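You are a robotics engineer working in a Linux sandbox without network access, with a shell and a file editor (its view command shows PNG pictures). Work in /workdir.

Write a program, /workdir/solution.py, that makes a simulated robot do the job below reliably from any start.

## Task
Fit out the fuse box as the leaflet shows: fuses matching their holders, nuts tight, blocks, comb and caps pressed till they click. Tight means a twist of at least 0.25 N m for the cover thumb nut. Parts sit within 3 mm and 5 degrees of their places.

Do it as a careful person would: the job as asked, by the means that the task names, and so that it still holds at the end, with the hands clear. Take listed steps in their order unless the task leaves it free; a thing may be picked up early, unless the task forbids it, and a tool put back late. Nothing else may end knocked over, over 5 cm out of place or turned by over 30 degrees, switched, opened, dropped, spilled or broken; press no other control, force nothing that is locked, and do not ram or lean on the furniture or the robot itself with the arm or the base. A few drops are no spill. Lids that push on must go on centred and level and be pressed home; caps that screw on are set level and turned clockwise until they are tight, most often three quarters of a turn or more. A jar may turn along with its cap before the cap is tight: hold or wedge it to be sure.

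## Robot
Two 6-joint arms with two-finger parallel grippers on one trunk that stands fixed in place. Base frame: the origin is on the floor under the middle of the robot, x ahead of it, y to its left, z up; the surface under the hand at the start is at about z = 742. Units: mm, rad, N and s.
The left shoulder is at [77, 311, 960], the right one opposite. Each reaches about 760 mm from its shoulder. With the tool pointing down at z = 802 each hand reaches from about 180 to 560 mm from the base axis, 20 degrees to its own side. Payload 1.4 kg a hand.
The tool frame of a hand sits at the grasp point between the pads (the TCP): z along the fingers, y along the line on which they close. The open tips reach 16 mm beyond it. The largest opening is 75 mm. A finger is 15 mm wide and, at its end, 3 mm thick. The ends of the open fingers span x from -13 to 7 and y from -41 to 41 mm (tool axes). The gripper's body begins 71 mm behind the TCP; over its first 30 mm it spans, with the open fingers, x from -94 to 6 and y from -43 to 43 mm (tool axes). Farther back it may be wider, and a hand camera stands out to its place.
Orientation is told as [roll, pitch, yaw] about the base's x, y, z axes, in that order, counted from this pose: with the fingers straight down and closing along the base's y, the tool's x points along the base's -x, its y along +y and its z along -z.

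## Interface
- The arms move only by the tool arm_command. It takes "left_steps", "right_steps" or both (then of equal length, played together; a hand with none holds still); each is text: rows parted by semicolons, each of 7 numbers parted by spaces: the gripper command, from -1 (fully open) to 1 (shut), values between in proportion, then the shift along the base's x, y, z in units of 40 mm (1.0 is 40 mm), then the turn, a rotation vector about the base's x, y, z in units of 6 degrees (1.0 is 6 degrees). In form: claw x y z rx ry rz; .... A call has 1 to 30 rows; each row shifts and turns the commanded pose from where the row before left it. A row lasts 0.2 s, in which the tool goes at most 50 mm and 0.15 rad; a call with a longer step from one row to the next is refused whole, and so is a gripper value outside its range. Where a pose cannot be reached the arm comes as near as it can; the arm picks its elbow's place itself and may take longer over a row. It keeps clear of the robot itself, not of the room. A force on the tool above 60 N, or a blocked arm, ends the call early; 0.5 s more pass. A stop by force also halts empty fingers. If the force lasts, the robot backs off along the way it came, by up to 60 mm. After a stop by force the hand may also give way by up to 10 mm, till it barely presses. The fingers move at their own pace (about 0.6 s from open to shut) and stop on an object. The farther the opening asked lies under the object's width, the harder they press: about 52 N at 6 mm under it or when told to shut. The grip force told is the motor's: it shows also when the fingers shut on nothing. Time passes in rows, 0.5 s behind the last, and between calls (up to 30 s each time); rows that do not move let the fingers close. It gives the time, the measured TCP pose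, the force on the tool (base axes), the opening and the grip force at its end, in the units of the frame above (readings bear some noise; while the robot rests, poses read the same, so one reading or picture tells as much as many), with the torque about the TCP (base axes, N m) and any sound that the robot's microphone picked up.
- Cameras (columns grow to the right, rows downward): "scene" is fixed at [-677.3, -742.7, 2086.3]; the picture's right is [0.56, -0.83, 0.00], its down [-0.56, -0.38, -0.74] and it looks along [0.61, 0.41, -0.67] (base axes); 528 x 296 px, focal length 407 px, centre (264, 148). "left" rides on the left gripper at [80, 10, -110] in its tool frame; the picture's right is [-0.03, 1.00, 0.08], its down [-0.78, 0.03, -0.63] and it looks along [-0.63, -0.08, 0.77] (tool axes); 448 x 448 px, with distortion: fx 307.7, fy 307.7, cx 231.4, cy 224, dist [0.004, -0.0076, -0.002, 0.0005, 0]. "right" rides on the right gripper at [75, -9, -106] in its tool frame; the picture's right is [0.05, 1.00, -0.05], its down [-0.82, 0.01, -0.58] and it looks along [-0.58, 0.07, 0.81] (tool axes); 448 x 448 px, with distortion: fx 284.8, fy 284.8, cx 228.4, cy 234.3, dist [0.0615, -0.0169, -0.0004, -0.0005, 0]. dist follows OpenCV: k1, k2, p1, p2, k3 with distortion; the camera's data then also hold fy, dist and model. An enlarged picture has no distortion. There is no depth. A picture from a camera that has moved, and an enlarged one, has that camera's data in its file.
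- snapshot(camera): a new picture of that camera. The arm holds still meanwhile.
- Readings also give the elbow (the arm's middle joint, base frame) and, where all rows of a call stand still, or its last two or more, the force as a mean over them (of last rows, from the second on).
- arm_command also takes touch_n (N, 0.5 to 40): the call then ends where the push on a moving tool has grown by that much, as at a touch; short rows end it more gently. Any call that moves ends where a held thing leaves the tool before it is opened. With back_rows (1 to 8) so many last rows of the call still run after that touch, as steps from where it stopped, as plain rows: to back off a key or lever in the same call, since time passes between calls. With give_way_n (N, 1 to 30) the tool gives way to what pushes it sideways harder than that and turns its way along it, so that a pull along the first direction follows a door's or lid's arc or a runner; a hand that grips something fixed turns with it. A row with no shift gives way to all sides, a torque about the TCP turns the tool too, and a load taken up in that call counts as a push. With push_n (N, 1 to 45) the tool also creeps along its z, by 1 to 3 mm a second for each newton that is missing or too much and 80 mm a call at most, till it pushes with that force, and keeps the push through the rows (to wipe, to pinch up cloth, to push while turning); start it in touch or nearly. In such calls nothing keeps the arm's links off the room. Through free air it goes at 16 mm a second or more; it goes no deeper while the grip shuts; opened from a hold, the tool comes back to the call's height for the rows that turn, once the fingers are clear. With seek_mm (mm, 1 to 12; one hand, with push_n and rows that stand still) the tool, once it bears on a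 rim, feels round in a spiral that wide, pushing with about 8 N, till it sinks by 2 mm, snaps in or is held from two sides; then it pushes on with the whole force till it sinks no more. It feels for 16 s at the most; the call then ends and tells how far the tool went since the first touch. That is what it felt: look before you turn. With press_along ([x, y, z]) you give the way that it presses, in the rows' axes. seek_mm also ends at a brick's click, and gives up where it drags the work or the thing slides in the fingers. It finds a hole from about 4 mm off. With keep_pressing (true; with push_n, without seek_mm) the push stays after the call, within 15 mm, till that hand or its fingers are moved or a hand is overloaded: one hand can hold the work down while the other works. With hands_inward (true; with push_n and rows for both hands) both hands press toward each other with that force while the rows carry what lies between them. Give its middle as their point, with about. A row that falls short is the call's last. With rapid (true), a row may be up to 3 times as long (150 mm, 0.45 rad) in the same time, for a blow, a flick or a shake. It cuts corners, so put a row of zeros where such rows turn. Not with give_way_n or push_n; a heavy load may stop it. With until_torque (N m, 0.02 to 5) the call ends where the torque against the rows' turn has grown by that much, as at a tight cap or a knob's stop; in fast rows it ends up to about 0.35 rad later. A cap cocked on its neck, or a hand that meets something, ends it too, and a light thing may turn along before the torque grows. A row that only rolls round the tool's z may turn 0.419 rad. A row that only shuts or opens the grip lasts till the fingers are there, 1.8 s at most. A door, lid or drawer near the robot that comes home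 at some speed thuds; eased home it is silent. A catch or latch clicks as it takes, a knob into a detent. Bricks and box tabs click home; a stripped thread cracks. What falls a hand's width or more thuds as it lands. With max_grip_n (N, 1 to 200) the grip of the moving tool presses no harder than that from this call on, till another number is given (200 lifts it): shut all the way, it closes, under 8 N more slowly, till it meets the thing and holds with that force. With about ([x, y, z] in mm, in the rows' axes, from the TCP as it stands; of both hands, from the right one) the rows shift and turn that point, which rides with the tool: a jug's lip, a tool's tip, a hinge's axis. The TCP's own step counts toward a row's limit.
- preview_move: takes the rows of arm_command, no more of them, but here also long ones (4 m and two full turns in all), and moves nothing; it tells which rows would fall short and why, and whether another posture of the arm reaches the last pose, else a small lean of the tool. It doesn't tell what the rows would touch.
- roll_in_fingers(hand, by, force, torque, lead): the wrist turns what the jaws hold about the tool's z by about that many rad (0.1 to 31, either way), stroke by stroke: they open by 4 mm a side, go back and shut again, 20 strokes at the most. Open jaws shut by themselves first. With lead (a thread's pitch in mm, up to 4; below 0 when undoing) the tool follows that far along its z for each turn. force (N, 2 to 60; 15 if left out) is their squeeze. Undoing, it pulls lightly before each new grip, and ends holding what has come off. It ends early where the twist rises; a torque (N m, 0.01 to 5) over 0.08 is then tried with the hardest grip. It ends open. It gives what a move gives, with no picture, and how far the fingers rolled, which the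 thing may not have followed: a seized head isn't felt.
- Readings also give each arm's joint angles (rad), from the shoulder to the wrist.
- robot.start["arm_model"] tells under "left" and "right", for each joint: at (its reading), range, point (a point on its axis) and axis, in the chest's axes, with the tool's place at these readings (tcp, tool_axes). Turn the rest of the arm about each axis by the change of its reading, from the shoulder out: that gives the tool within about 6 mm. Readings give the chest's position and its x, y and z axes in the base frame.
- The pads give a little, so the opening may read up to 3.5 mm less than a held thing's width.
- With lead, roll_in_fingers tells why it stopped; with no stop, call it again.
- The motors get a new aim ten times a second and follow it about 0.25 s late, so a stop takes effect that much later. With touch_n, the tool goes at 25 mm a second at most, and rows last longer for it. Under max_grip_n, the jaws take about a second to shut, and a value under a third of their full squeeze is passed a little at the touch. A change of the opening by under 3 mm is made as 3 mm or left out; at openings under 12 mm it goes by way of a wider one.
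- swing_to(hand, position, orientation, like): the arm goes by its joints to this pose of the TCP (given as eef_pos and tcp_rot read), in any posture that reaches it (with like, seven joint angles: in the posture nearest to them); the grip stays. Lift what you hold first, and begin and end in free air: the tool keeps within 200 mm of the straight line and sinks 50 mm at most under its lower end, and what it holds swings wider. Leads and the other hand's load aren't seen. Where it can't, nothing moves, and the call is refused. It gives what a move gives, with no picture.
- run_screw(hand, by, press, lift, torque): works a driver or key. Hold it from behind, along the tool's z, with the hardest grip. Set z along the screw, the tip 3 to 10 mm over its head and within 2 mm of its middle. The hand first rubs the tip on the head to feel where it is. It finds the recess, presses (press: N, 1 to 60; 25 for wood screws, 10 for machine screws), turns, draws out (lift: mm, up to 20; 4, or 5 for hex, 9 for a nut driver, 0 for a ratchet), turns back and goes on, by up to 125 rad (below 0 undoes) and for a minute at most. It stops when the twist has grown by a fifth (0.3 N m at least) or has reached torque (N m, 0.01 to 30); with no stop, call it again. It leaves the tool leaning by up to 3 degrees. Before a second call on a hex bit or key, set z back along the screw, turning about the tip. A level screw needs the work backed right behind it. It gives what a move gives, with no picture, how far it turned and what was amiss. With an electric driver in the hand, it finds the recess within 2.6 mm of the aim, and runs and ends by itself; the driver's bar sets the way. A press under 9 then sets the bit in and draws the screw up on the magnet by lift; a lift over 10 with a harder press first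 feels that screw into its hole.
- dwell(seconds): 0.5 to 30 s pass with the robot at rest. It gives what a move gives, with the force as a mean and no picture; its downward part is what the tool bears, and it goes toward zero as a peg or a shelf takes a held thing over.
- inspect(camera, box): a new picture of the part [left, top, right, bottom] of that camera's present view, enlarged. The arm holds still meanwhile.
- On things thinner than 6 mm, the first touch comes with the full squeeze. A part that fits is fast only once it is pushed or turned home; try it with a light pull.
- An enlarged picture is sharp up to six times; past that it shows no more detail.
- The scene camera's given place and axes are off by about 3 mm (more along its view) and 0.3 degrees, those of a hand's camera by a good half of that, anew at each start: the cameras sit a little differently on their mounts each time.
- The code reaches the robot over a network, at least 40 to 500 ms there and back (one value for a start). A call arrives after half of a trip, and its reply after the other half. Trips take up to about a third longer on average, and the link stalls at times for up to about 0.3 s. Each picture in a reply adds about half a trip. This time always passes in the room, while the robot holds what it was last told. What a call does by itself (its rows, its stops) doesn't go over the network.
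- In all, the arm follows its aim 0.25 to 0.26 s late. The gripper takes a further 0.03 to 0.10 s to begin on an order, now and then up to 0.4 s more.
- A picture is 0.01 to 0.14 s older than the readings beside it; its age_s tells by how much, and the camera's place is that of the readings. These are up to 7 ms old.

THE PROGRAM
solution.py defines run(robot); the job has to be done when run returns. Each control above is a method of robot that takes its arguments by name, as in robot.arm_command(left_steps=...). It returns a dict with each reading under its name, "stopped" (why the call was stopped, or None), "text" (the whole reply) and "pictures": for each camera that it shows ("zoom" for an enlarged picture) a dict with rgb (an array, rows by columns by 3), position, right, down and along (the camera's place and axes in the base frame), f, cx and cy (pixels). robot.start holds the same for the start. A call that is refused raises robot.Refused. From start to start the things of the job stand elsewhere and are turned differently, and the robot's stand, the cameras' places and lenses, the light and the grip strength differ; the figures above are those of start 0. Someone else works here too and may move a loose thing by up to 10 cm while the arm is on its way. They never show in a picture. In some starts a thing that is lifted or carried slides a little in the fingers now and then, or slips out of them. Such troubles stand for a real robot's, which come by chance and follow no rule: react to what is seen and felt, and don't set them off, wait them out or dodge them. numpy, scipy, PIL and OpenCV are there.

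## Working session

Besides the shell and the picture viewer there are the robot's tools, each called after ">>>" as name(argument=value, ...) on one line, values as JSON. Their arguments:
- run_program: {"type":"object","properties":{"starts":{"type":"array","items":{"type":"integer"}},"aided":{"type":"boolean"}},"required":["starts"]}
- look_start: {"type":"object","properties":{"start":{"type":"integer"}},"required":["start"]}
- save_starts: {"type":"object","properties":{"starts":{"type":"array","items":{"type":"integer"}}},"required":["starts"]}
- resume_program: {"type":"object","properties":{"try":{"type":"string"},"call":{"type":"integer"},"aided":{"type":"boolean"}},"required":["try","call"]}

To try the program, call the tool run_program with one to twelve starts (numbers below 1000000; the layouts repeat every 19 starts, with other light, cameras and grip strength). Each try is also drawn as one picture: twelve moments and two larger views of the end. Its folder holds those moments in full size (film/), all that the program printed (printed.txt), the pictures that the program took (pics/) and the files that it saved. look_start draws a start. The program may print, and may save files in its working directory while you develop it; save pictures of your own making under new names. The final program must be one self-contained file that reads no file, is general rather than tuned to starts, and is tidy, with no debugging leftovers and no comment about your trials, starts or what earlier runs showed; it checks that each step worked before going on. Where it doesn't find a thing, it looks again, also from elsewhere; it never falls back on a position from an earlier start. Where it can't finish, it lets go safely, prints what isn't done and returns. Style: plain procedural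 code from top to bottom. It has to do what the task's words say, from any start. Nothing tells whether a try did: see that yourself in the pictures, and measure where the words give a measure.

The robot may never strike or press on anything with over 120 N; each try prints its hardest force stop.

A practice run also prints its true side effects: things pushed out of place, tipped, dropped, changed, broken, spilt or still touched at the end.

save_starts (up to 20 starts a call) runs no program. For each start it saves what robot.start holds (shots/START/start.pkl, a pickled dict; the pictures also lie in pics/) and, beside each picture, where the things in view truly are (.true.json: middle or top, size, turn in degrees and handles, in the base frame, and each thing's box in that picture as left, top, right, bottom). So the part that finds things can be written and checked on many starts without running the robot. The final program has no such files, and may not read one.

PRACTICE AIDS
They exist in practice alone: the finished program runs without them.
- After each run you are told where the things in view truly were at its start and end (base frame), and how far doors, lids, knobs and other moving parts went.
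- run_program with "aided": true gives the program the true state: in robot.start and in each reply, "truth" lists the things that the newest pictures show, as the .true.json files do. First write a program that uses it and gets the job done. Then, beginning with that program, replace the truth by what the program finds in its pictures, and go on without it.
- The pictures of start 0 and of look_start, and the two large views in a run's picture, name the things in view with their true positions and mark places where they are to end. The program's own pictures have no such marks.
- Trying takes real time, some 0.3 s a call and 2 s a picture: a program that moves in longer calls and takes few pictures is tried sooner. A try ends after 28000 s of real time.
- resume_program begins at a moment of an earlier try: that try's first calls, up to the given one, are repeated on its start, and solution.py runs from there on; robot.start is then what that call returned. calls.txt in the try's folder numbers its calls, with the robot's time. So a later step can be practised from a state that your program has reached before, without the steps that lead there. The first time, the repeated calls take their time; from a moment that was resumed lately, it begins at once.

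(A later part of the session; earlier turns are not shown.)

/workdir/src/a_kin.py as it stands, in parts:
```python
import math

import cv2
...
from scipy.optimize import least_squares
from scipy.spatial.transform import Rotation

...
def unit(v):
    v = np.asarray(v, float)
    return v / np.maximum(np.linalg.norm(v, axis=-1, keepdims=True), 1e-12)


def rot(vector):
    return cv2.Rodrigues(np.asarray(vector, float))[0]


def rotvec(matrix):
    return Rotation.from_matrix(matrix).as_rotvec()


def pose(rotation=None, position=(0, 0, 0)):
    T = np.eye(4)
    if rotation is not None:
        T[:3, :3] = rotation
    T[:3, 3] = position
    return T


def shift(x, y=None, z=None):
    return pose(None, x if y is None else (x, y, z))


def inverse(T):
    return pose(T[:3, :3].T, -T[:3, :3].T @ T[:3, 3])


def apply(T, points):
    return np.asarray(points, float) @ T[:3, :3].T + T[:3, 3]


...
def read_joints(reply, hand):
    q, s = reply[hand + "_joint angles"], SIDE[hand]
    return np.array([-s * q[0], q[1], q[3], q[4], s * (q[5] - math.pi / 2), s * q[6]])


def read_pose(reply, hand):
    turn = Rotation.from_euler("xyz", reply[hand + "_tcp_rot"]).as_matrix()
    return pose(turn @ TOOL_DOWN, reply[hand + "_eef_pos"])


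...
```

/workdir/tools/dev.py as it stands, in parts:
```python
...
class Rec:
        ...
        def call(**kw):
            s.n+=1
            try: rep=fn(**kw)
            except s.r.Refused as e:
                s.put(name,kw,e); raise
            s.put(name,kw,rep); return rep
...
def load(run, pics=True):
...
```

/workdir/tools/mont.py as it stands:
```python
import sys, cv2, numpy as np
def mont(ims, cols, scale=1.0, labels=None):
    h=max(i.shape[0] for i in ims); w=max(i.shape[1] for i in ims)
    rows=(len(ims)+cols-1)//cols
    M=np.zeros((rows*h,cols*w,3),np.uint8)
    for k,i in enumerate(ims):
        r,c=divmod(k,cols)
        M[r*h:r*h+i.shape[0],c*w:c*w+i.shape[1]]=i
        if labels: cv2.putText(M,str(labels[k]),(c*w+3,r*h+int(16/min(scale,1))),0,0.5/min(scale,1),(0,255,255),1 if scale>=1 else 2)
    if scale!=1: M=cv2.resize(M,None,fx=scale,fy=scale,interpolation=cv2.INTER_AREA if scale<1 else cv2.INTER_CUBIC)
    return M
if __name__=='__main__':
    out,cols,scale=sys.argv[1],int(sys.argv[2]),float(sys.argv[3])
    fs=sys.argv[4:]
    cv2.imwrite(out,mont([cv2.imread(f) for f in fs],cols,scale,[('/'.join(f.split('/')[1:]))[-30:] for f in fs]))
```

View /workdir/v/a.png

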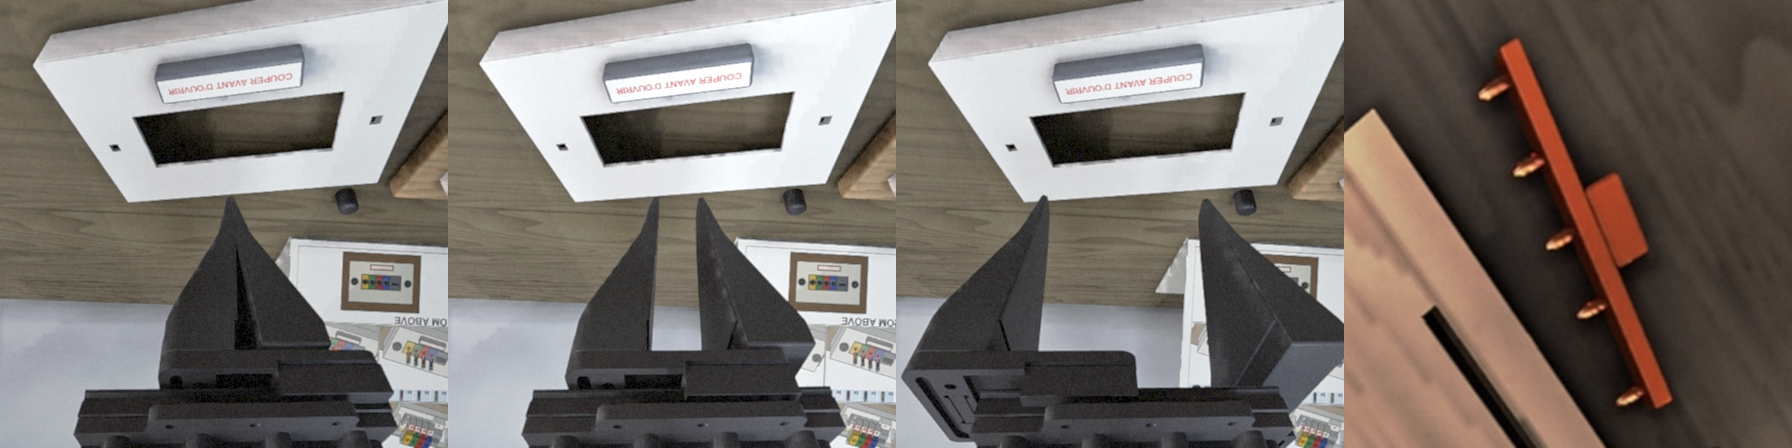

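```bash
cd /workdir
python3 - <<'E'
import sys; sys.path[:0]=['src','tools']
from dev import load
import numpy as np
np.set_printoptions(precision=2,suppress=True,linewidth=150)
for run in (6,7):
  L=load(run,False)
  for h in ('left','right'):
    p0=L[0][3]['pictures'][h]; A=[];B=[]
    for n,name,kw,r in L:
        if name=='inspect' and kw['camera']==h:
            z=r['pictures']['zoom']; b=kw['box']; k=448/max(b[2]-b[0],b[3]-b[1])
            A.append([k,z['f']-k*p0['f'],z['cx']-(224+k*(p0['cx']-(b[0]+b[2])/2)),z['cy']-(224+k*(p0['cy']-(b[1]+b[3])/2))])
        if name=='snapshot' and kw['camera']==h:
            z=r['pictures'][h]; B.append([z['f']-p0['f'],z['cx']-p0['cx'],z['cy']-p0['cy']])
    if A: A=np.array(A); print(run,h,A.mean(0),A.std(0),np.std(B,0)); print(A[np.argsort(A[:,0])][::len(A)//6].T)
E
cat > src/b_shapes.py <<'E'


# ---------------------------------------------------------------------------
# Shapes: each kind of thing is a list of convex solids, in mm at size 1
# ---------------------------------------------------------------------------
PAINT = {
    "white": (225, 225, 220), "grey": (95, 100, 110), "black": (35, 35, 38), "steel": (170, 170, 175),
    "blue": (35, 75, 180), "red": (195, 35, 40), "green": (45, 140, 60), "yellow": (235, 195, 45),
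    "orange": (215, 85, 35), "copper": (215, 130, 75), "board": (185, 135, 100), "pine": (240, 205, 160),
    "table": (100, 85, 75),
}


def solid(corners, paint, trust=1.0):
    """A convex solid: its planes, and its edges with the two planes that meet in each."""
    corners = np.asarray(corners, float)
    hull = ConvexHull(corners)
    first, plane_of = np.unique(hull.equations.round(4) + 0.0, axis=0, return_index=True, return_inverse=True)[1:]
    planes, edges = hull.equations[first], []
    for i, neighbours in enumerate(hull.neighbors):
        for j in neighbours:
            if plane_of[i] < plane_of[j]:
                ends = corners[np.intersect1d(hull.simplices[i], hull.simplices[j])]
                edges.append([ends[0], ends[1], planes[plane_of[i], :3], planes[plane_of[j], :3]])
    middle = (corners.min(0) + corners.max(0)) / 2
    return Record(corners=corners, planes=planes, edges=np.array(edges), paint=paint, trust=trust,
                  middle=middle, radius=np.linalg.norm(corners - middle, axis=1).max())


def cuboid(x, y, z, paint, trust=1.0, bevel=0.0):
    """A box. A range given as one number runs from its negative to it."""
    spans = np.array([(-v, v) if np.isscalar(v) else sorted(v) for v in (x, y, z)], float)
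    insets = [bevel * (1 - axis) for axis in np.eye(3)] if bevel else [np.zeros(3)]
    corners = [c for inset in insets for c in itertools.product(*(spans + np.outer(inset, (1, -1))))]
    return solid(corners, paint, trust)


def turned(x, y, profile, paint, trust=1.0, sides=15):
    """A solid of revolution about z through (x, y), from its (radius, height) pairs."""
    angles = np.arange(sides) * 2 * math.pi / sides
    swell = 1 + (math.pi / sides) ** 2 / 4
    return solid([(x + swell * r * math.cos(a), y + swell * r * math.sin(a), z) for r, z in profile for a in angles],
                 paint, trust)


def rod(x, y, radius, z, paint, trust=1.0, sides=11):
    return turned(x, y, [(radius, z[0]), (radius, z[1])], paint, trust, sides)


def mark(x, y, z, paint, trust=1.0):
    return cuboid(x, y, (z - 0.1, z + 0.05), paint, trust)
E
cat > src/c_fit.py <<'E'


# ---------------------------------------------------------------------------
# Fitting shapes to pictures
# ---------------------------------------------------------------------------
def project(view, points):
    """Pixels of points that are given in the camera's frame."""
    return points[..., :2] / np.maximum(points[..., 2:], 1.0) * view.f + view.centre


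def rays_of(view, pixels):
    flat = (np.asarray(pixels, float) - view.centre) / view.f
    return np.concatenate([flat, np.ones_like(flat[..., :1])], -1)


def cast(rays, bodies):
    """For each ray of the camera: the depth, body, paint and normal of the first solid that it meets.

    A body is its solids and their pose in the camera's frame."""
    count = len(rays)
    depth, owner = np.full(count, np.inf), np.full(count, -1)
    paint, normal = np.tile(np.array(PAINT["table"], float), (count, 1)), np.zeros((count, 3))
    directions = unit(rays)
    for index, (solids, T) in enumerate(bodies):
        eye, local = inverse(T)[:3, 3], rays @ T[:3, :3]
        middles = apply(T, [s.middle for s in solids])
        least = (middles ** 2).sum(1) - np.array([s.radius for s in solids]) ** 2
        near = middles @ directions.T > np.where(least > 0, np.sqrt(np.abs(least)), -np.inf)[:, None]
        for s, mask in zip(solids, near):
            picked = np.flatnonzero(mask)
            height = s.planes[:, :3] @ eye + s.planes[:, 3]
            front = height > 0
            if not len(picked) or not front.any():
                continue
            nearness = (s.planes[:, :3] / -np.where(height == 0, -1e-9, height)[:, None]) @ local[picked].T
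            enter = nearness[front].min(0)
            hit = (enter > nearness[~front].max(0)) & (enter > 1 / depth[picked])
            picked = picked[hit]
            depth[picked], owner[picked], paint[picked] = 1 / enter[hit], index, PAINT[s.paint]
            normal[picked] = s.planes[front][nearness[front][:, hit].argmin(0), :3] @ T[:3, :3].T
    return depth, owner, paint, normal


def shaded(view, paint, normal):
    """Rough colours under light from above."""
    upward = np.where(normal.any(1), normal @ view.camera[2, :3], 1.0)
    return paint * (0.62 + 0.38 * np.clip(upward, -0.3, 1))[:, None]


def edge_samples(view, solids, T, others, spacing=5.0):
    """Points on those edges of a body that should show in the picture, with the change of colour across them."""
    edges = np.concatenate([s.edges for s in solids])
    trust = np.concatenate([np.full(len(s.edges), s.trust) for s in solids])
    to_eye = unit(inverse(T)[:3, 3] - edges[:, 0])
    facing = np.einsum("ijk,ik->ij", edges[:, 2:], to_eye) > 0
    sharp = (edges[:, 2] * edges[:, 3]).sum(1) < 0.5
    ends = apply(T, edges[:, :2])
    shows = (trust > 0) & facing.any(1) & (sharp | ~facing.all(1)) & (ends[..., 2] > 15).all(1)
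    pixels = project(view, ends)
    lengths = np.linalg.norm(pixels[:, 1] - pixels[:, 0], axis=1)
    counts = np.where(shows, np.minimum(lengths / spacing + 0.7, 400), 0).astype(int)
    line = np.repeat(np.arange(len(edges)), counts)
    share = (np.arange(len(line)) - np.repeat(np.cumsum(counts) - counts, counts) + 0.5) / counts[line]
    points = edges[line, 0] + share[:, None] * (edges[line, 1] - edges[line, 0])
    seen = apply(T, points)
    at = project(view, seen)
    inside = ((at > 3) & (at < np.array(view.image.shape[1::-1]) - 4)).all(1)
    line, share, points, seen, at = line[inside], share[inside], points[inside], seen[inside], at[inside]
    across = unit(pixels[line, 1] - pixels[line, 0])[:, ::-1] * (1, -1)
    sides = np.concatenate([at + k * across for k in (-1.2, 1.2, -5, 5)])
    depth, owner, paint, normal = cast(rays_of(view, sides), [(solids, T)] + others)
    colour = shaded(view, paint, normal).reshape(4, -1, 3)
    depth, owner, normal = depth.reshape(4, -1), owner.reshape(4, -1), normal.reshape(4, -1, 3)
    before = (seen[:, 2] - depth) / (1 + 4 * seen[:, 2] / view.f)
    hidden = (before[:2] > 1).any(0) | ((before > 3) & (owner > 0)).any(0)
    change = colour[1] - colour[0]
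    crease = ((normal[0] * normal[1]).sum(1) < 0.5) & (np.abs(before[:2]) < 1).any(0)
    keep = ~hidden & (owner[:2] == 0).any(0) & (crease | (np.abs(change).max(1) > 25))
    return Record(points=points[keep], at=at[keep], across=across[keep], change=change[keep],
                  line=line[keep], share=share[keep], trust=trust[line[keep]])


def edge_strength(gradient, change):
    """How well colour gradients agree with the expected changes; weak expectations take either sign."""
    size = np.linalg.norm(gradient, axis=-1)
    along = np.maximum((gradient * unit(change)).sum(-1), 0)
    return np.where(np.abs(change).max(-1) > 45, along * along / np.maximum(size, 1e-6), 0.7 * size)


def edge_matches(view, samples, reach):
    """Search across each edge sample, up to reach pixels, for the edge in the picture."""
    steps = np.arange(-reach - 2, reach + 3, dtype=float)
    grid = (samples.at[:, None] + steps[:, None] * samples.across[:, None]).astype(np.float32)
    profile = cv2.remap(view.image, grid[..., 0], grid[..., 1], cv2.INTER_LINEAR, borderMode=cv2.BORDER_REPLICATE)
    pooled, count = profile.copy(), np.ones(len(profile))
    for k in (1, 2):
        same = samples.line[k:] == samples.line[:-k]
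        pooled[k:] += profile[:-k] * same[:, None, None]
        pooled[:-k] += profile[k:] * same[:, None, None]
        count[k:] += same
        count[:-k] += same
    pooled /= count[:, None, None]
    strength = edge_strength(pooled[:, 2:] - pooled[:, :-2], samples.change[:, None])
    peak = (strength[:, 1:-1] >= strength[:, :-2]) & (strength[:, 1:-1] > strength[:, 2:])
    contrast = strength[:, 1:-1] / (pooled[:, 2:-2].mean(2) + 25)
    best = (peak * np.sqrt(contrast) * np.exp(-0.7 * (steps[2:-2] / reach) ** 2)).argmax(1)
    rows = np.arange(len(best))
    a, b, c = (strength[rows, best + k] for k in range(3))
    offset = steps[best + 2] + np.clip(0.5 * (a - c) / np.minimum(a - 2 * b + c, -1e-6), -0.5, 0.5)
    samples.quality = peak[rows, best] * np.clip((contrast[rows, best] - 0.05) / 0.2, 0, 1)
    samples.found = (samples.at * samples.across).sum(1) + offset
    return samples


def edge_equations(view, samples, T):
    """Pixel errors of matched edges, and their slopes for a turn and a shift of the body in its own frame."""
    seen = apply(T, samples.points)
    errors = (project(view, seen) * samples.across).sum(1) - samples.found
    outward = -(seen[:, :2] * samples.across).sum(1, keepdims=True) / seen[:, 2:]
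    slope = (np.concatenate([samples.across, outward], 1) * view.f / seen[:, 2:]) @ T[:3, :3]
    return errors, np.concatenate([np.cross(samples.points, slope), slope], 1)


def nudged(T, step):
    return T @ pose(rot(step[:3]), step[3:])


def difference(A, B):
    """The turn and the shift that lead from pose A to pose B, in A's frame."""
    D = inverse(A) @ B
    return np.concatenate([rotvec(D[:3, :3]), D[:3, 3]])
E
python3 - <<'E'
import re
s=open('/workdir/src/a_kin.py').read()
s=s.replace("import math\n","import itertools\nimport math\nfrom types import SimpleNamespace as Record\n").replace("from scipy.spatial.transform","from scipy.spatial import ConvexHull\nfrom scipy.spatial.transform")
open('/workdir/src/a_kin.py','w').write(s)
E
cat > tools/lib.py <<'E'
import glob as _g, sys as _s
_s.path[:0]=['/workdir/tools']
for _f in sorted(_g.glob('/workdir/src/*.py')): exec(compile(open(_f).read(),_f,'exec'))
from dev import load, decode, rundir
from mont import mont
np.set_printoptions(precision=2,suppress=True,linewidth=170)
def campose(p):
    u,_,vt=np.linalg.svd(np.stack([p['right'],p['down'],p['along']],1)); return pose(u@vt,p['position'])
E
```

```text
6 left [ 2.91  4.73 -0.43 -3.64] [0.99 2.87 0.13 0.93] [0. 0. 0.]
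[[ 1.64  1.91  2.6   2.7   2.82  2.85  4.87]
 [ 6.02  4.9   7.52  3.43  3.26  8.29  3.67]
 [-0.62 -0.61 -0.43 -0.38 -0.4  -0.4  -0.14]
 [-4.04 -4.02 -2.78 -3.86 -3.95 -2.3  -3.6 ]]
6 right [ 3.32  4.45 -0.21 -3.87] [1.66 0.98 0.11 0.37] [0. 0. 0.]
[[ 1.65  1.76  1.88  2.55  2.77  5.4   5.53]
 [ 4.91  4.6   4.27  3.    3.14  4.21  4.88]
 [-0.23 -0.15 -0.24 -0.39 -0.31 -0.1  -0.09]
 [-4.27 -4.07 -4.06 -4.14 -3.9  -3.81 -3.75]]
7 right [ 1.4   0.16  0.38 -0.7 ] [0.26 0.22 0.1  0.09] [0. 0. 0.]
[[ 1.    1.36  1.36  1.36  1.36  1.36  2.24]
 [-0.6   0.23  0.23  0.23  0.23  0.23  0.1 ]
 [ 0.6   0.39  0.39  0.39  0.39  0.39  0.12]
 [-0.8  -0.72 -0.72 -0.72 -0.72 -0.72 -0.4 ]]
```

```bash
cd /workdir && cat >> src/c_fit.py <<'E'


def best_shift(view, samples, reach):
    """The shift in the picture that lays the edge samples best onto its edges, and how well (0 to 1)."""
    stride = max(1, round(reach / 12))
    image = cv2.GaussianBlur(view.image, (0, 0), 0.5 + 0.7 * stride)
    slopes = [cv2.Sobel(image, -1, dx, 1 - dx, ksize=1) / (image.mean(2, keepdims=True) + 25) for dx in (1, 0)]
    steps = np.arange(-(reach // stride), reach // stride + 1) * stride
    shifts = np.stack(np.meshgrid(steps, steps), -1).reshape(-1, 2).astype(int)
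    some = np.linspace(0, len(samples.at) - 1, min(120, len(samples.at))).astype(int)
    at = np.clip(samples.at[some].round().astype(int) + shifts[:, None], 0, np.array(image.shape[1::-1]) - 1)
    gradient = sum(slopes[k][at[..., 1], at[..., 0]] * samples.across[some, k, None] for k in (0, 1))
    strength = edge_strength(gradient, samples.change[some]) * (0.5 + 0.7 * stride)
    scores = (strength / (strength + 0.2)).mean(1)
    best = (scores * (1 - 0.1 * (shifts ** 2).sum(1) / reach ** 2)).argmax()
    return shifts[best], scores[best]
E
cat > tools/pshapes.py <<'E'
from lib import *
P0=dict(hw=10.8,iw=17.8,y0=-42,y1=48,foot=5,sh=29,ny0=-22.5,ny1=22.5,top=54,itop=54,f0=-17.8,f1=17.8,hy=38.5,hr=2.7,sy=-32,sr=3,lx=12,ly0=1,ly1=9,lz=63,bore=5.6,by=3,
 bx=125,byy=90,bz=20,tx=102,ty=62,wall=3,rim=46,floor=24,rx=68,ry=17.5,rz=31.5,ex0=63,ex1=69,ey=17.5,ez=43,px=86,pr=6,pz=73.5,str=2.5,stz=89,m0=48,m1=56,mx=-62,pitch=22,ipitch=36,mg=0.6,slx=5.5,sly=2.5,slp=20,
 cx=102,cy=62,cz=30,ct=3,wx=62.5,wy0=-23,wy1=23,cpx=86,chx=3.3,hx=35,hy0=-47,hy1=-33,hz=45.6,lbx=33,lby=5.5,
 fr=5.15,fl=38,fc=9,fb=1,fbr=5.0,kr=9.3,kz=17,kr2=7.2,kz2=19.7,kz3=21,nr=12.3,nz=14,nh=2.8,
 ox0=-54.5,ox1=54.5,oy=5,oz0=10,oz1=16,otx=12,oty=3,otz=26,opr=2.2,op0=-47.5,op1=-18.5,op4=47.5,opt=3,opr0=1.2)
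def shapes(P):
    p=Record(**P); S={}
    def block(w,paint,top):
        return [cuboid(w,(p.y0,p.y1),(p.foot,p.sh),'white'),cuboid(w,(p.ny0,p.ny1),(p.sh,top),paint),
          cuboid(w,(p.y0,p.f0),(0,p.foot),'white',.3,1.1),cuboid(w,(p.f1,p.y1),(0,p.foot),'white',.3,1.1),
          rod(0,p.hy,p.hr,(p.sh-.1,p.sh+.05),'black',1)]
    for c in ('blue','red','green','yellow'):
        S[c+' fuse holder']=block(p.hw,c,p.top)+[rod(0,p.by,p.bore,(p.top-.1,p.top+.05),'black',1)]
        S[c+' cartridge fuse']=[turned(0,0,[(p.fr-p.fb,0),(p.fr,p.fb),(p.fr,p.fc)],'table',.3),rod(0,0,p.fbr,(p.fc,p.fl-p.fc),c,1,15),turned(0,0,[(p.fr,p.fl-p.fc),(p.fr,p.fl-p.fb),(p.fr-p.fb,p.fl)],'steel',.5)]
    S['isolator block']=block(p.iw,'grey',p.itop)+[cuboid(p.lx,(p.ly0,p.ly1),(p.itop-1,p.lz),'black',.5,1)]
    b=[cuboid(p.bx,p.byy,(0,p.bz),'board',.2,1.5),cuboid(p.tx,p.ty,(p.bz,p.floor),'white',.5),cuboid(p.rx,p.ry,(p.floor,p.rz),'grey')]
    for s in (-1,1):
        b+=[cuboid((s*p.tx,s*(p.tx-p.wall)),p.ty,(p.floor,p.rim),'white'),cuboid(p.tx-p.wall,(s*p.ty,s*(p.ty-p.wall)),(p.floor,p.rim),'white'),
            cuboid((s*p.ex0,s*p.ex1),p.ey,(p.rz-1,p.ez),'grey',.5,1),rod(s*p.px,0,p.pr,(p.floor,p.pz),'white',.5),rod(s*p.px,0,p.str,(p.pz,p.stz),'steel',.5)]
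        x=p.mx
        for c in ('grey','blue','red','green','yellow'):
            w=p.ipitch if c=='grey' else p.pitch
            b.append(mark((x+p.mg,x+w-p.mg),(s*p.m0,s*p.m1),p.floor,c)); x+=w
    for k in range(6): b.append(mark(((k-2.5)*p.slp-p.slx,(k-2.5)*p.slp+p.slx),p.sly,p.rz,'black'))
    S['fuse box base']=b
    z=(p.cz-p.ct,p.cz); hy=(p.hy0+p.hy1)/2
    c=[cuboid(p.cx,(-p.cy,p.wy0),z,'white'),cuboid(p.cx,(p.wy1,p.cy),z,'white'),cuboid(p.hx,(p.hy0,p.hy1),(p.cz-1,p.hz),'grey',.5,1),mark(p.lbx,(hy-p.lby,hy+p.lby),p.hz,'white')]
    for s in (-1,1):
        c+=[cuboid((s*p.wx,s*p.cx),(p.wy0,p.wy1),z,'white'),mark((s*p.cpx-p.chx,s*p.cpx+p.chx),p.chx,p.cz,'black'),
           cuboid((s*p.cx,s*(p.cx-3)),p.cy,(0,z[0]),'white',.5),cuboid(p.cx-3,(s*p.cy,s*(p.cy-3)),(0,z[0]),'white',.5)]
    S['fuse box cover']=c
    S['fuse cap']=[turned(0,0,[(p.kr,0),(p.kr,p.kz),(p.kr2,p.kz2),(1,p.kz3)],'black')]
    S['cover thumb nut']=[rod(0,0,p.nr,(0,p.nz),'black',1,15)]
    S['busbar comb']=[cuboid((p.ox0,p.ox1),p.oy,(p.oz0,p.oz1),'orange'),cuboid(p.otx,p.oty,(p.oz1-1,p.otz),'orange',1,1)]+[turned(x,0,[(p.opr0,0),(p.opr,p.opt),(p.opr,p.oz0)],'copper',.5,7) for x in [p.op0]+list(np.linspace(p.op1,p.op4,4))]
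    return S
def draw(view,bodies,z=2,match=True):
    im=cv2.resize(view.image[:,:,::-1].clip(0,255).astype(np.uint8),None,fx=z,fy=z,interpolation=cv2.INTER_CUBIC)
    for i,(s,T) in enumerate(bodies):
        e=edge_samples(view,s,T,bodies[:i]+bodies[i+1:],3)
        for u in e.at: cv2.circle(im,tuple(((u+.5)*z-.5).round().astype(int)),0 if z<2 else 1,(255,0,255),-1)
    return im
def fingers(gap):
    out=[]
    for s in (-1,1):
        def sec(z,x0,t): return [(x,s*(gap/2+y),z) for x in (x0,8) for y in (-1,t)]
        out+=[solid(sec(18,-8,4)+sec(-12,-35,10),'black',0),solid(sec(-12,-35,10)+sec(-45,-80,22)+sec(-70,-90,22),'black',0)]
    return out+[cuboid((-94,8),65,(-100,-60),'black',0)]
E
cat > tools/ba.py <<'E'
from pshapes import *
import json,pickle,time
L=load(6); s0=1.031
tr=json.load(open('/workdir/shots/19/pics/000_scene.true.json'))['things']+[dict(name='fuse box base',centre=[546,-45,788],yaw=-93,tilt=0),dict(name='cover thumb nut',centre=[442,-458,749],yaw=0,tilt=0)]
X={h:inverse(read_pose(L[0][3],h))@campose(L[0][3]['pictures'][h]) for h in HANDS}
def sc(T): T=T.copy(); T[:3,3]/=s0; return T
def mk(p):
    im=p['rgb']
    if 'dist' in p: im=cv2.undistort(im,np.array([[p['f'],0,p['cx']-.5],[0,p['fy'],p['cy']-.5],[0,0,1]]),np.array(p['dist']))
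    return Record(image=cv2.GaussianBlur(im.astype(np.float32),(0,0),0.7),f=p['f'],centre=np.array([p['cx'],p['cy']])-.5)
shots=[]
for n,name,kw,r in L:
    if 'left_eef_pos' in r: last=r
    if name=='snapshot' and kw['camera']!='scene':
        h=kw['camera']; p=r['pictures'][h]; shots.append(Record(h=h,n=n,read=campose(p),C=sc(campose(p)),q=read_joints(last,h),T=read_pose(last,h),views=[mk(p)]))
    if name=='inspect' and kw['camera']!='scene': shots[-1].views.append(mk(r['pictures']['zoom']))
P=dict(P0); S=shapes(P); F=fingers(75/s0)
things=[]
for t in tr:
    c=np.concatenate([s.corners for s in S[t['name']]]); mid=(c.min(0)+c.max(0))/2
    opts=[np.eye(3)]
    if t['tilt']: opts=[rot(EZ*k*math.pi/2)@rot((EX if 'comb' in t['name'] else EY)*s*math.pi/2) for k in range(4) for s in (-1,1)]
    best=[]
    for o in opts:
        T=pose(rot(EZ*t['yaw']*DEG)@o,np.array(t['centre'])/s0)@shift(-mid); sco=0
        if len(opts)>1:
          for sh in shots[:27]:
            v=sh.views[1]; v.camera=sh.C; e=edge_samples(v,S[t['name']],inverse(sh.C)@T,[])
            if len(e.at)>80: sco+=best_shift(v,e,50)[1]
        best.append((sco,T))
    k=int(np.argmax([b[0] for b in best])); things.append(Record(name=t['name'],T=best[k][1],truth=np.array(t['centre'])/s0,mid=mid))
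    if len(opts)>1: print(t['name'],t['yaw'],k,np.array([b[0] for b in best]),best[k][1][:3,:3].T.ravel())
def bodies(sh): return [(S[t.name],inverse(sh.C)@t.T) for t in things]+[(F,inverse(sc(X[sh.h])))]
def samples(sh,v):
    v.camera=sh.C; B=bodies(sh); out=[]
    for i,t in enumerate(things):
        c=apply(B[i][1],t.mid)
        if c[2]<30 or c[2]>520 or np.abs(project(v,c)-224).max()>224+130*v.f/c[2]: continue
        try: e=edge_samples(v,*B[i],B[:i]+B[i+1:])
        except ValueError: continue
        if len(e.at)>3: out.append((i,e))
    return out
def adj(T):
    A=np.zeros((6,6)); R=T[:3,:3]; A[:3,:3]=A[3:,3:]=R; A[3:,:3]=np.cross(T[:3,3],R.T).T; return A
t0=time.time()
for sh in shots:
    v=sh.views[0]; E=samples(sh,v)
    d,sco=best_shift(v,Record(**{k:np.concatenate([getattr(e,k) for i,e in E]) for k in('at','across','change')}),20)
    sh.C=nudged(sh.C,np.array([d[1]/v.f,-d[0]/v.f,0,0,0,0]))
    for reach,nv in ((7,1),(5,1),(3,1),(6,2),(4,2)):
        E=[(v,i,edge_matches(v,e,reach)) for v in sh.views[:nv] for i,e in samples(sh,v)]
        for it in range(4):
            W=1/np.array([.04]*3+[8]*3)**2; H=np.diag(W); g=-W*difference(sh.C,sc(sh.read))
            for v,i,e in E:
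                T=inverse(sh.C)@things[i].T; r,J=edge_equations(v,e,T); J=-J@adj(inverse(T)); w=e.quality*e.trust/(1+(r/(reach/4))**2)/10
                H+=J.T@(J*w[:,None]); g+=J.T@(w*r)
            sh.C=nudged(sh.C,-np.linalg.solve(H,g))
print('init',time.time()-t0)
keys=list(P); nS=len(shots); nT=len(things); N=6*nS+6*nT+len(keys)
for reach in (8,6,5,4,3,3,2):
    S=shapes(P); dS={}
    cor=lambda S,n:np.concatenate([s.corners for s in S[n]])
    D={n:np.zeros(cor(S,n).shape+(len(keys),)) for n in S}
    if reach==8:
      for j,k in enumerate(keys):
        S2=shapes({**P,k:P[k]+.01})
        for n in S: D[n][...,j]=(cor(S2,n)-cor(S,n))/.01
      D0=D
    for n in S:
        off=0; idx=[]
        for s in S[n]: idx.append(off+np.abs(s.edges[:,:2,None]-s.corners).sum(-1).argmin(-1)); off+=len(s.corners)
        dS[n]=D0[n][np.concatenate(idx)]
    H=np.zeros((N,N)); g=np.zeros(N); R=[]
    for a,sh in enumerate(shots):
        W=1/np.array([.04]*3+[8]*3)**2*.1; ia=np.arange(6*a,6*a+6); H[ia,ia]+=W; g[ia]-=W*difference(sh.C,sc(sh.read)); sh.H=np.zeros((6,6)); rr=[]
        for v in sh.views:
            for i,e in samples(sh,v):
                edge_matches(v,e,reach if v is sh.views[1] else min(reach,3)); T=inverse(sh.C)@things[i].T; r,J=edge_equations(v,e,T); w=e.quality*e.trust/(1+(r/(reach/4))**2)
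                d=dS[things[i].name][e.line]; d=d[:,0]+(d[:,1]-d[:,0])*e.share[:,None,None]
                JJ=np.concatenate([-J@adj(inverse(T)),J,np.einsum('ij,ijk->ik',J[:,3:],d)],1); ix=np.r_[ia,6*nS+6*i+np.arange(6),6*nS+6*nT+np.arange(len(keys))]
                h=JJ.T@(JJ*w[:,None]); H[np.ix_(ix,ix)]+=h; g[ix]+=JJ.T@(w*r); rr.append(r[e.quality>.5]); sh.H+=h[:6,:6]
        sh.err=np.median(np.abs(np.concatenate(rr))); R+=rr
    for i,t in enumerate(things):
        ix=6*nS+6*i+np.arange(6); J=t.T[:3,:3]@np.c_[np.cross(np.eye(3),t.mid).T,np.eye(3)]; r=apply(t.T,t.mid)-t.truth; H[np.ix_(ix,ix)]+=J.T@J*30; g[ix]+=J.T@r*30
        up=t.T[2,:3].round(); J=(t.T[:3,:3]@np.c_[np.cross(np.eye(3),up).T,np.zeros((3,3))])[:2]; r=(t.T[:3,:3]@up)[:2]; w=1e3 if 'comb' in t.name else 1e9; H[np.ix_(ix,ix)]+=J.T@J*w; g[ix]+=J.T@r*w
        if 'comb' not in t.name:
            ix2=np.r_[ix,6*nS+6*nT+keys.index('hw')]; ly=float(up[2]==0); J=np.r_[0,0,0,t.T[2,:3],-ly][None]; r=np.array([t.T[2,3]-ly*P['hw']-741.8/s0]); H[np.ix_(ix2,ix2)]+=J.T@J*1e5; g[ix2]+=J.T@r*1e5
        if any(k in t.name for k in('cap','nut','cartr')): H[ix[2],ix[2]]+=1e9
    ix=6*nS+6*nT+np.arange(len(keys)); H[ix,ix]+=1; g[ix]+=np.array([P[k]-P0[k] for k in keys])
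    x=-np.linalg.solve(H,g)*1.2
    for a,sh in enumerate(shots): sh.C=nudged(sh.C,x[6*a:6*a+6])
    for i,t in enumerate(things): t.T=nudged(t.T,x[6*nS+6*i:][:6])
    for j,k in enumerate(keys): P[k]+=x[ix[j]]
    print(reach,np.median(np.abs(np.concatenate(R))),time.time()-t0)
sd=np.sqrt(np.diag(np.linalg.inv(H)))[ix]
print(' '.join(f'{k}={P[k]:.2f}'+('?' if s>.3 else '') for k,s in zip(keys,sd)))
print(np.array([sh.err for sh in shots])); print(np.array([apply(t.T,t.mid)-t.truth for t in things]).T)
pickle.dump((shots,things,P,X),open('/workdir/v/ba.pkl','wb'))
S=shapes(P)
cv2.imwrite('/workdir/v/a.png',mont([draw(sh.views[1],bodies(sh),2) for sh in shots if sh.n+1 in (178,98,304,220,152,238)],3,.75))
E
cd tools && python3 ba.py
```

```text
blue fuse holder -3.0 1 [1.02 1.65 0.69 1.04 1.46 1.03 1.04 0.74] [ 0.   -0.   -1.    0.05  1.    0.    1.   -0.05  0.  ]
red fuse holder -28.0 1 [1.14 2.07 0.92 0.93 1.85 1.2  0.9  0.9 ] [ 0.   -0.   -1.    0.47  0.88  0.    0.88 -0.47  0.  ]
green fuse holder 39.0 1 [1.21 1.77 0.54 0.57 1.17 1.15 0.56 0.52] [ 0.    0.   -1.   -0.63  0.78  0.    0.78  0.63  0.  ]
yellow fuse holder -1.0 1 [1.77 2.54 2.06 1.89 2.33 1.84 1.94 2.01] [ 0.   -0.   -1.    0.02  1.    0.    1.   -0.02  0.  ]
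busbar comb 80.0 1 [1.26 1.62 0.53 0.65 1.41 1.28 0.6  0.54] [ 0.17  0.98  0.   -0.    0.    1.    0.98 -0.17  0.  ]
init 8.341389417648315
8 0.7453636710770866 14.530950546264648
6 0.44575326997738784 16.415631771087646
5 0.40350332059816907 18.277263164520264
4 0.38849179803882095 20.14733648300171
3 0.3260601139292021 22.041765451431274
3 0.27916713592109943 23.92124915122986
2 0.2430112603286716 25.782355546951294
hw=10.50 iw=17.69 y0=-42.53 y1=47.55 foot=5.61 sh=29.63 ny0=-19.72 ny1=24.28 top=53.82 itop=53.27 f0=-17.88 f1=18.11? hy=39.48 hr=2.68 sy=-32.00? sr=3.00? lx=12.75 ly0=0.45 ly1=8.73 lz=62.40 bore=10.83 by=7.38 bx=124.52 byy=89.67 bz=19.58 tx=102.15 ty=62.08 wall=3.20 rim=44.39 floor=22.83 rx=66.11 ry=17.43 rz=30.00 ex0=62.60 ex1=68.70 ey=17.10 ez=41.77 px=85.10 pr=6.00 pz=72.05 str=2.29 stz=88.63 m0=47.70 m1=56.40 mx=-62.72 pitch=22.13 ipitch=36.59 mg=1.12 slx=5.96 sly=2.44 slp=20.00 cx=101.99 cy=61.97 cz=30.75 ct=0.01 wx=62.85 wy0=-23.08 wy1=22.73 cpx=84.92 chx=3.25 hx=35.65 hy0=-47.70 hy1=-36.15 hz=45.29 lbx=35.02 lby=2.05 fr=4.88 fl=36.54 fc=8.36 fb=-0.29 fbr=4.75 kr=9.40 kz=17.58 kr2=7.96 kz2=19.99 kz3=21.00? nr=12.14 nz=13.66 nh=2.80? ox0=-54.73 ox1=54.27 oy=4.84 oz0=8.64 oz1=14.49 otx=12.00 oty=4.88 otz=25.78 opr=1.28 op0=-47.89? op1=-19.08 op4=47.25 opt=2.90? opr0=0.96?
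[0.15 0.2  0.43 0.22 0.27 0.43 0.28 0.44 0.43 0.34 0.49 0.42 0.29 0.32 0.38 0.4  0.4  0.52 0.54 0.3  0.29 0.76 0.83 0.32 0.22 0.27 0.33 0.14 0.18 0.14 0.17 0.09 0.16
 0.12 0.12 0.12 0.09 0.21 0.18 0.22 0.15 0.24 0.25 0.2  0.51 0.48 0.87 0.63 0.24 1.01 0.34 0.31 0.22 0.1 ]
[[ 0.01  0.03  0.01 -0.51 -0.3   0.38 -0.13  0.02 -0.02  0.01 -0.22  0.35 -0.06  0.04 -0.16  0.23  0.25  0.05]
 [ 0.05  0.32  0.18  0.11  0.04  0.07  0.19 -0.18 -0.12  0.32 -0.08 -0.14 -0.23 -0.13 -0.16  0.12 -0.46  0.1 ]
 [ 0.38  0.38  0.38  0.38  0.32 -0.36 -0.36 -0.37 -0.36 -0.37 -0.36 -0.36 -0.36  0.27 -0.24  0.02 -0.31  0.02]]
```

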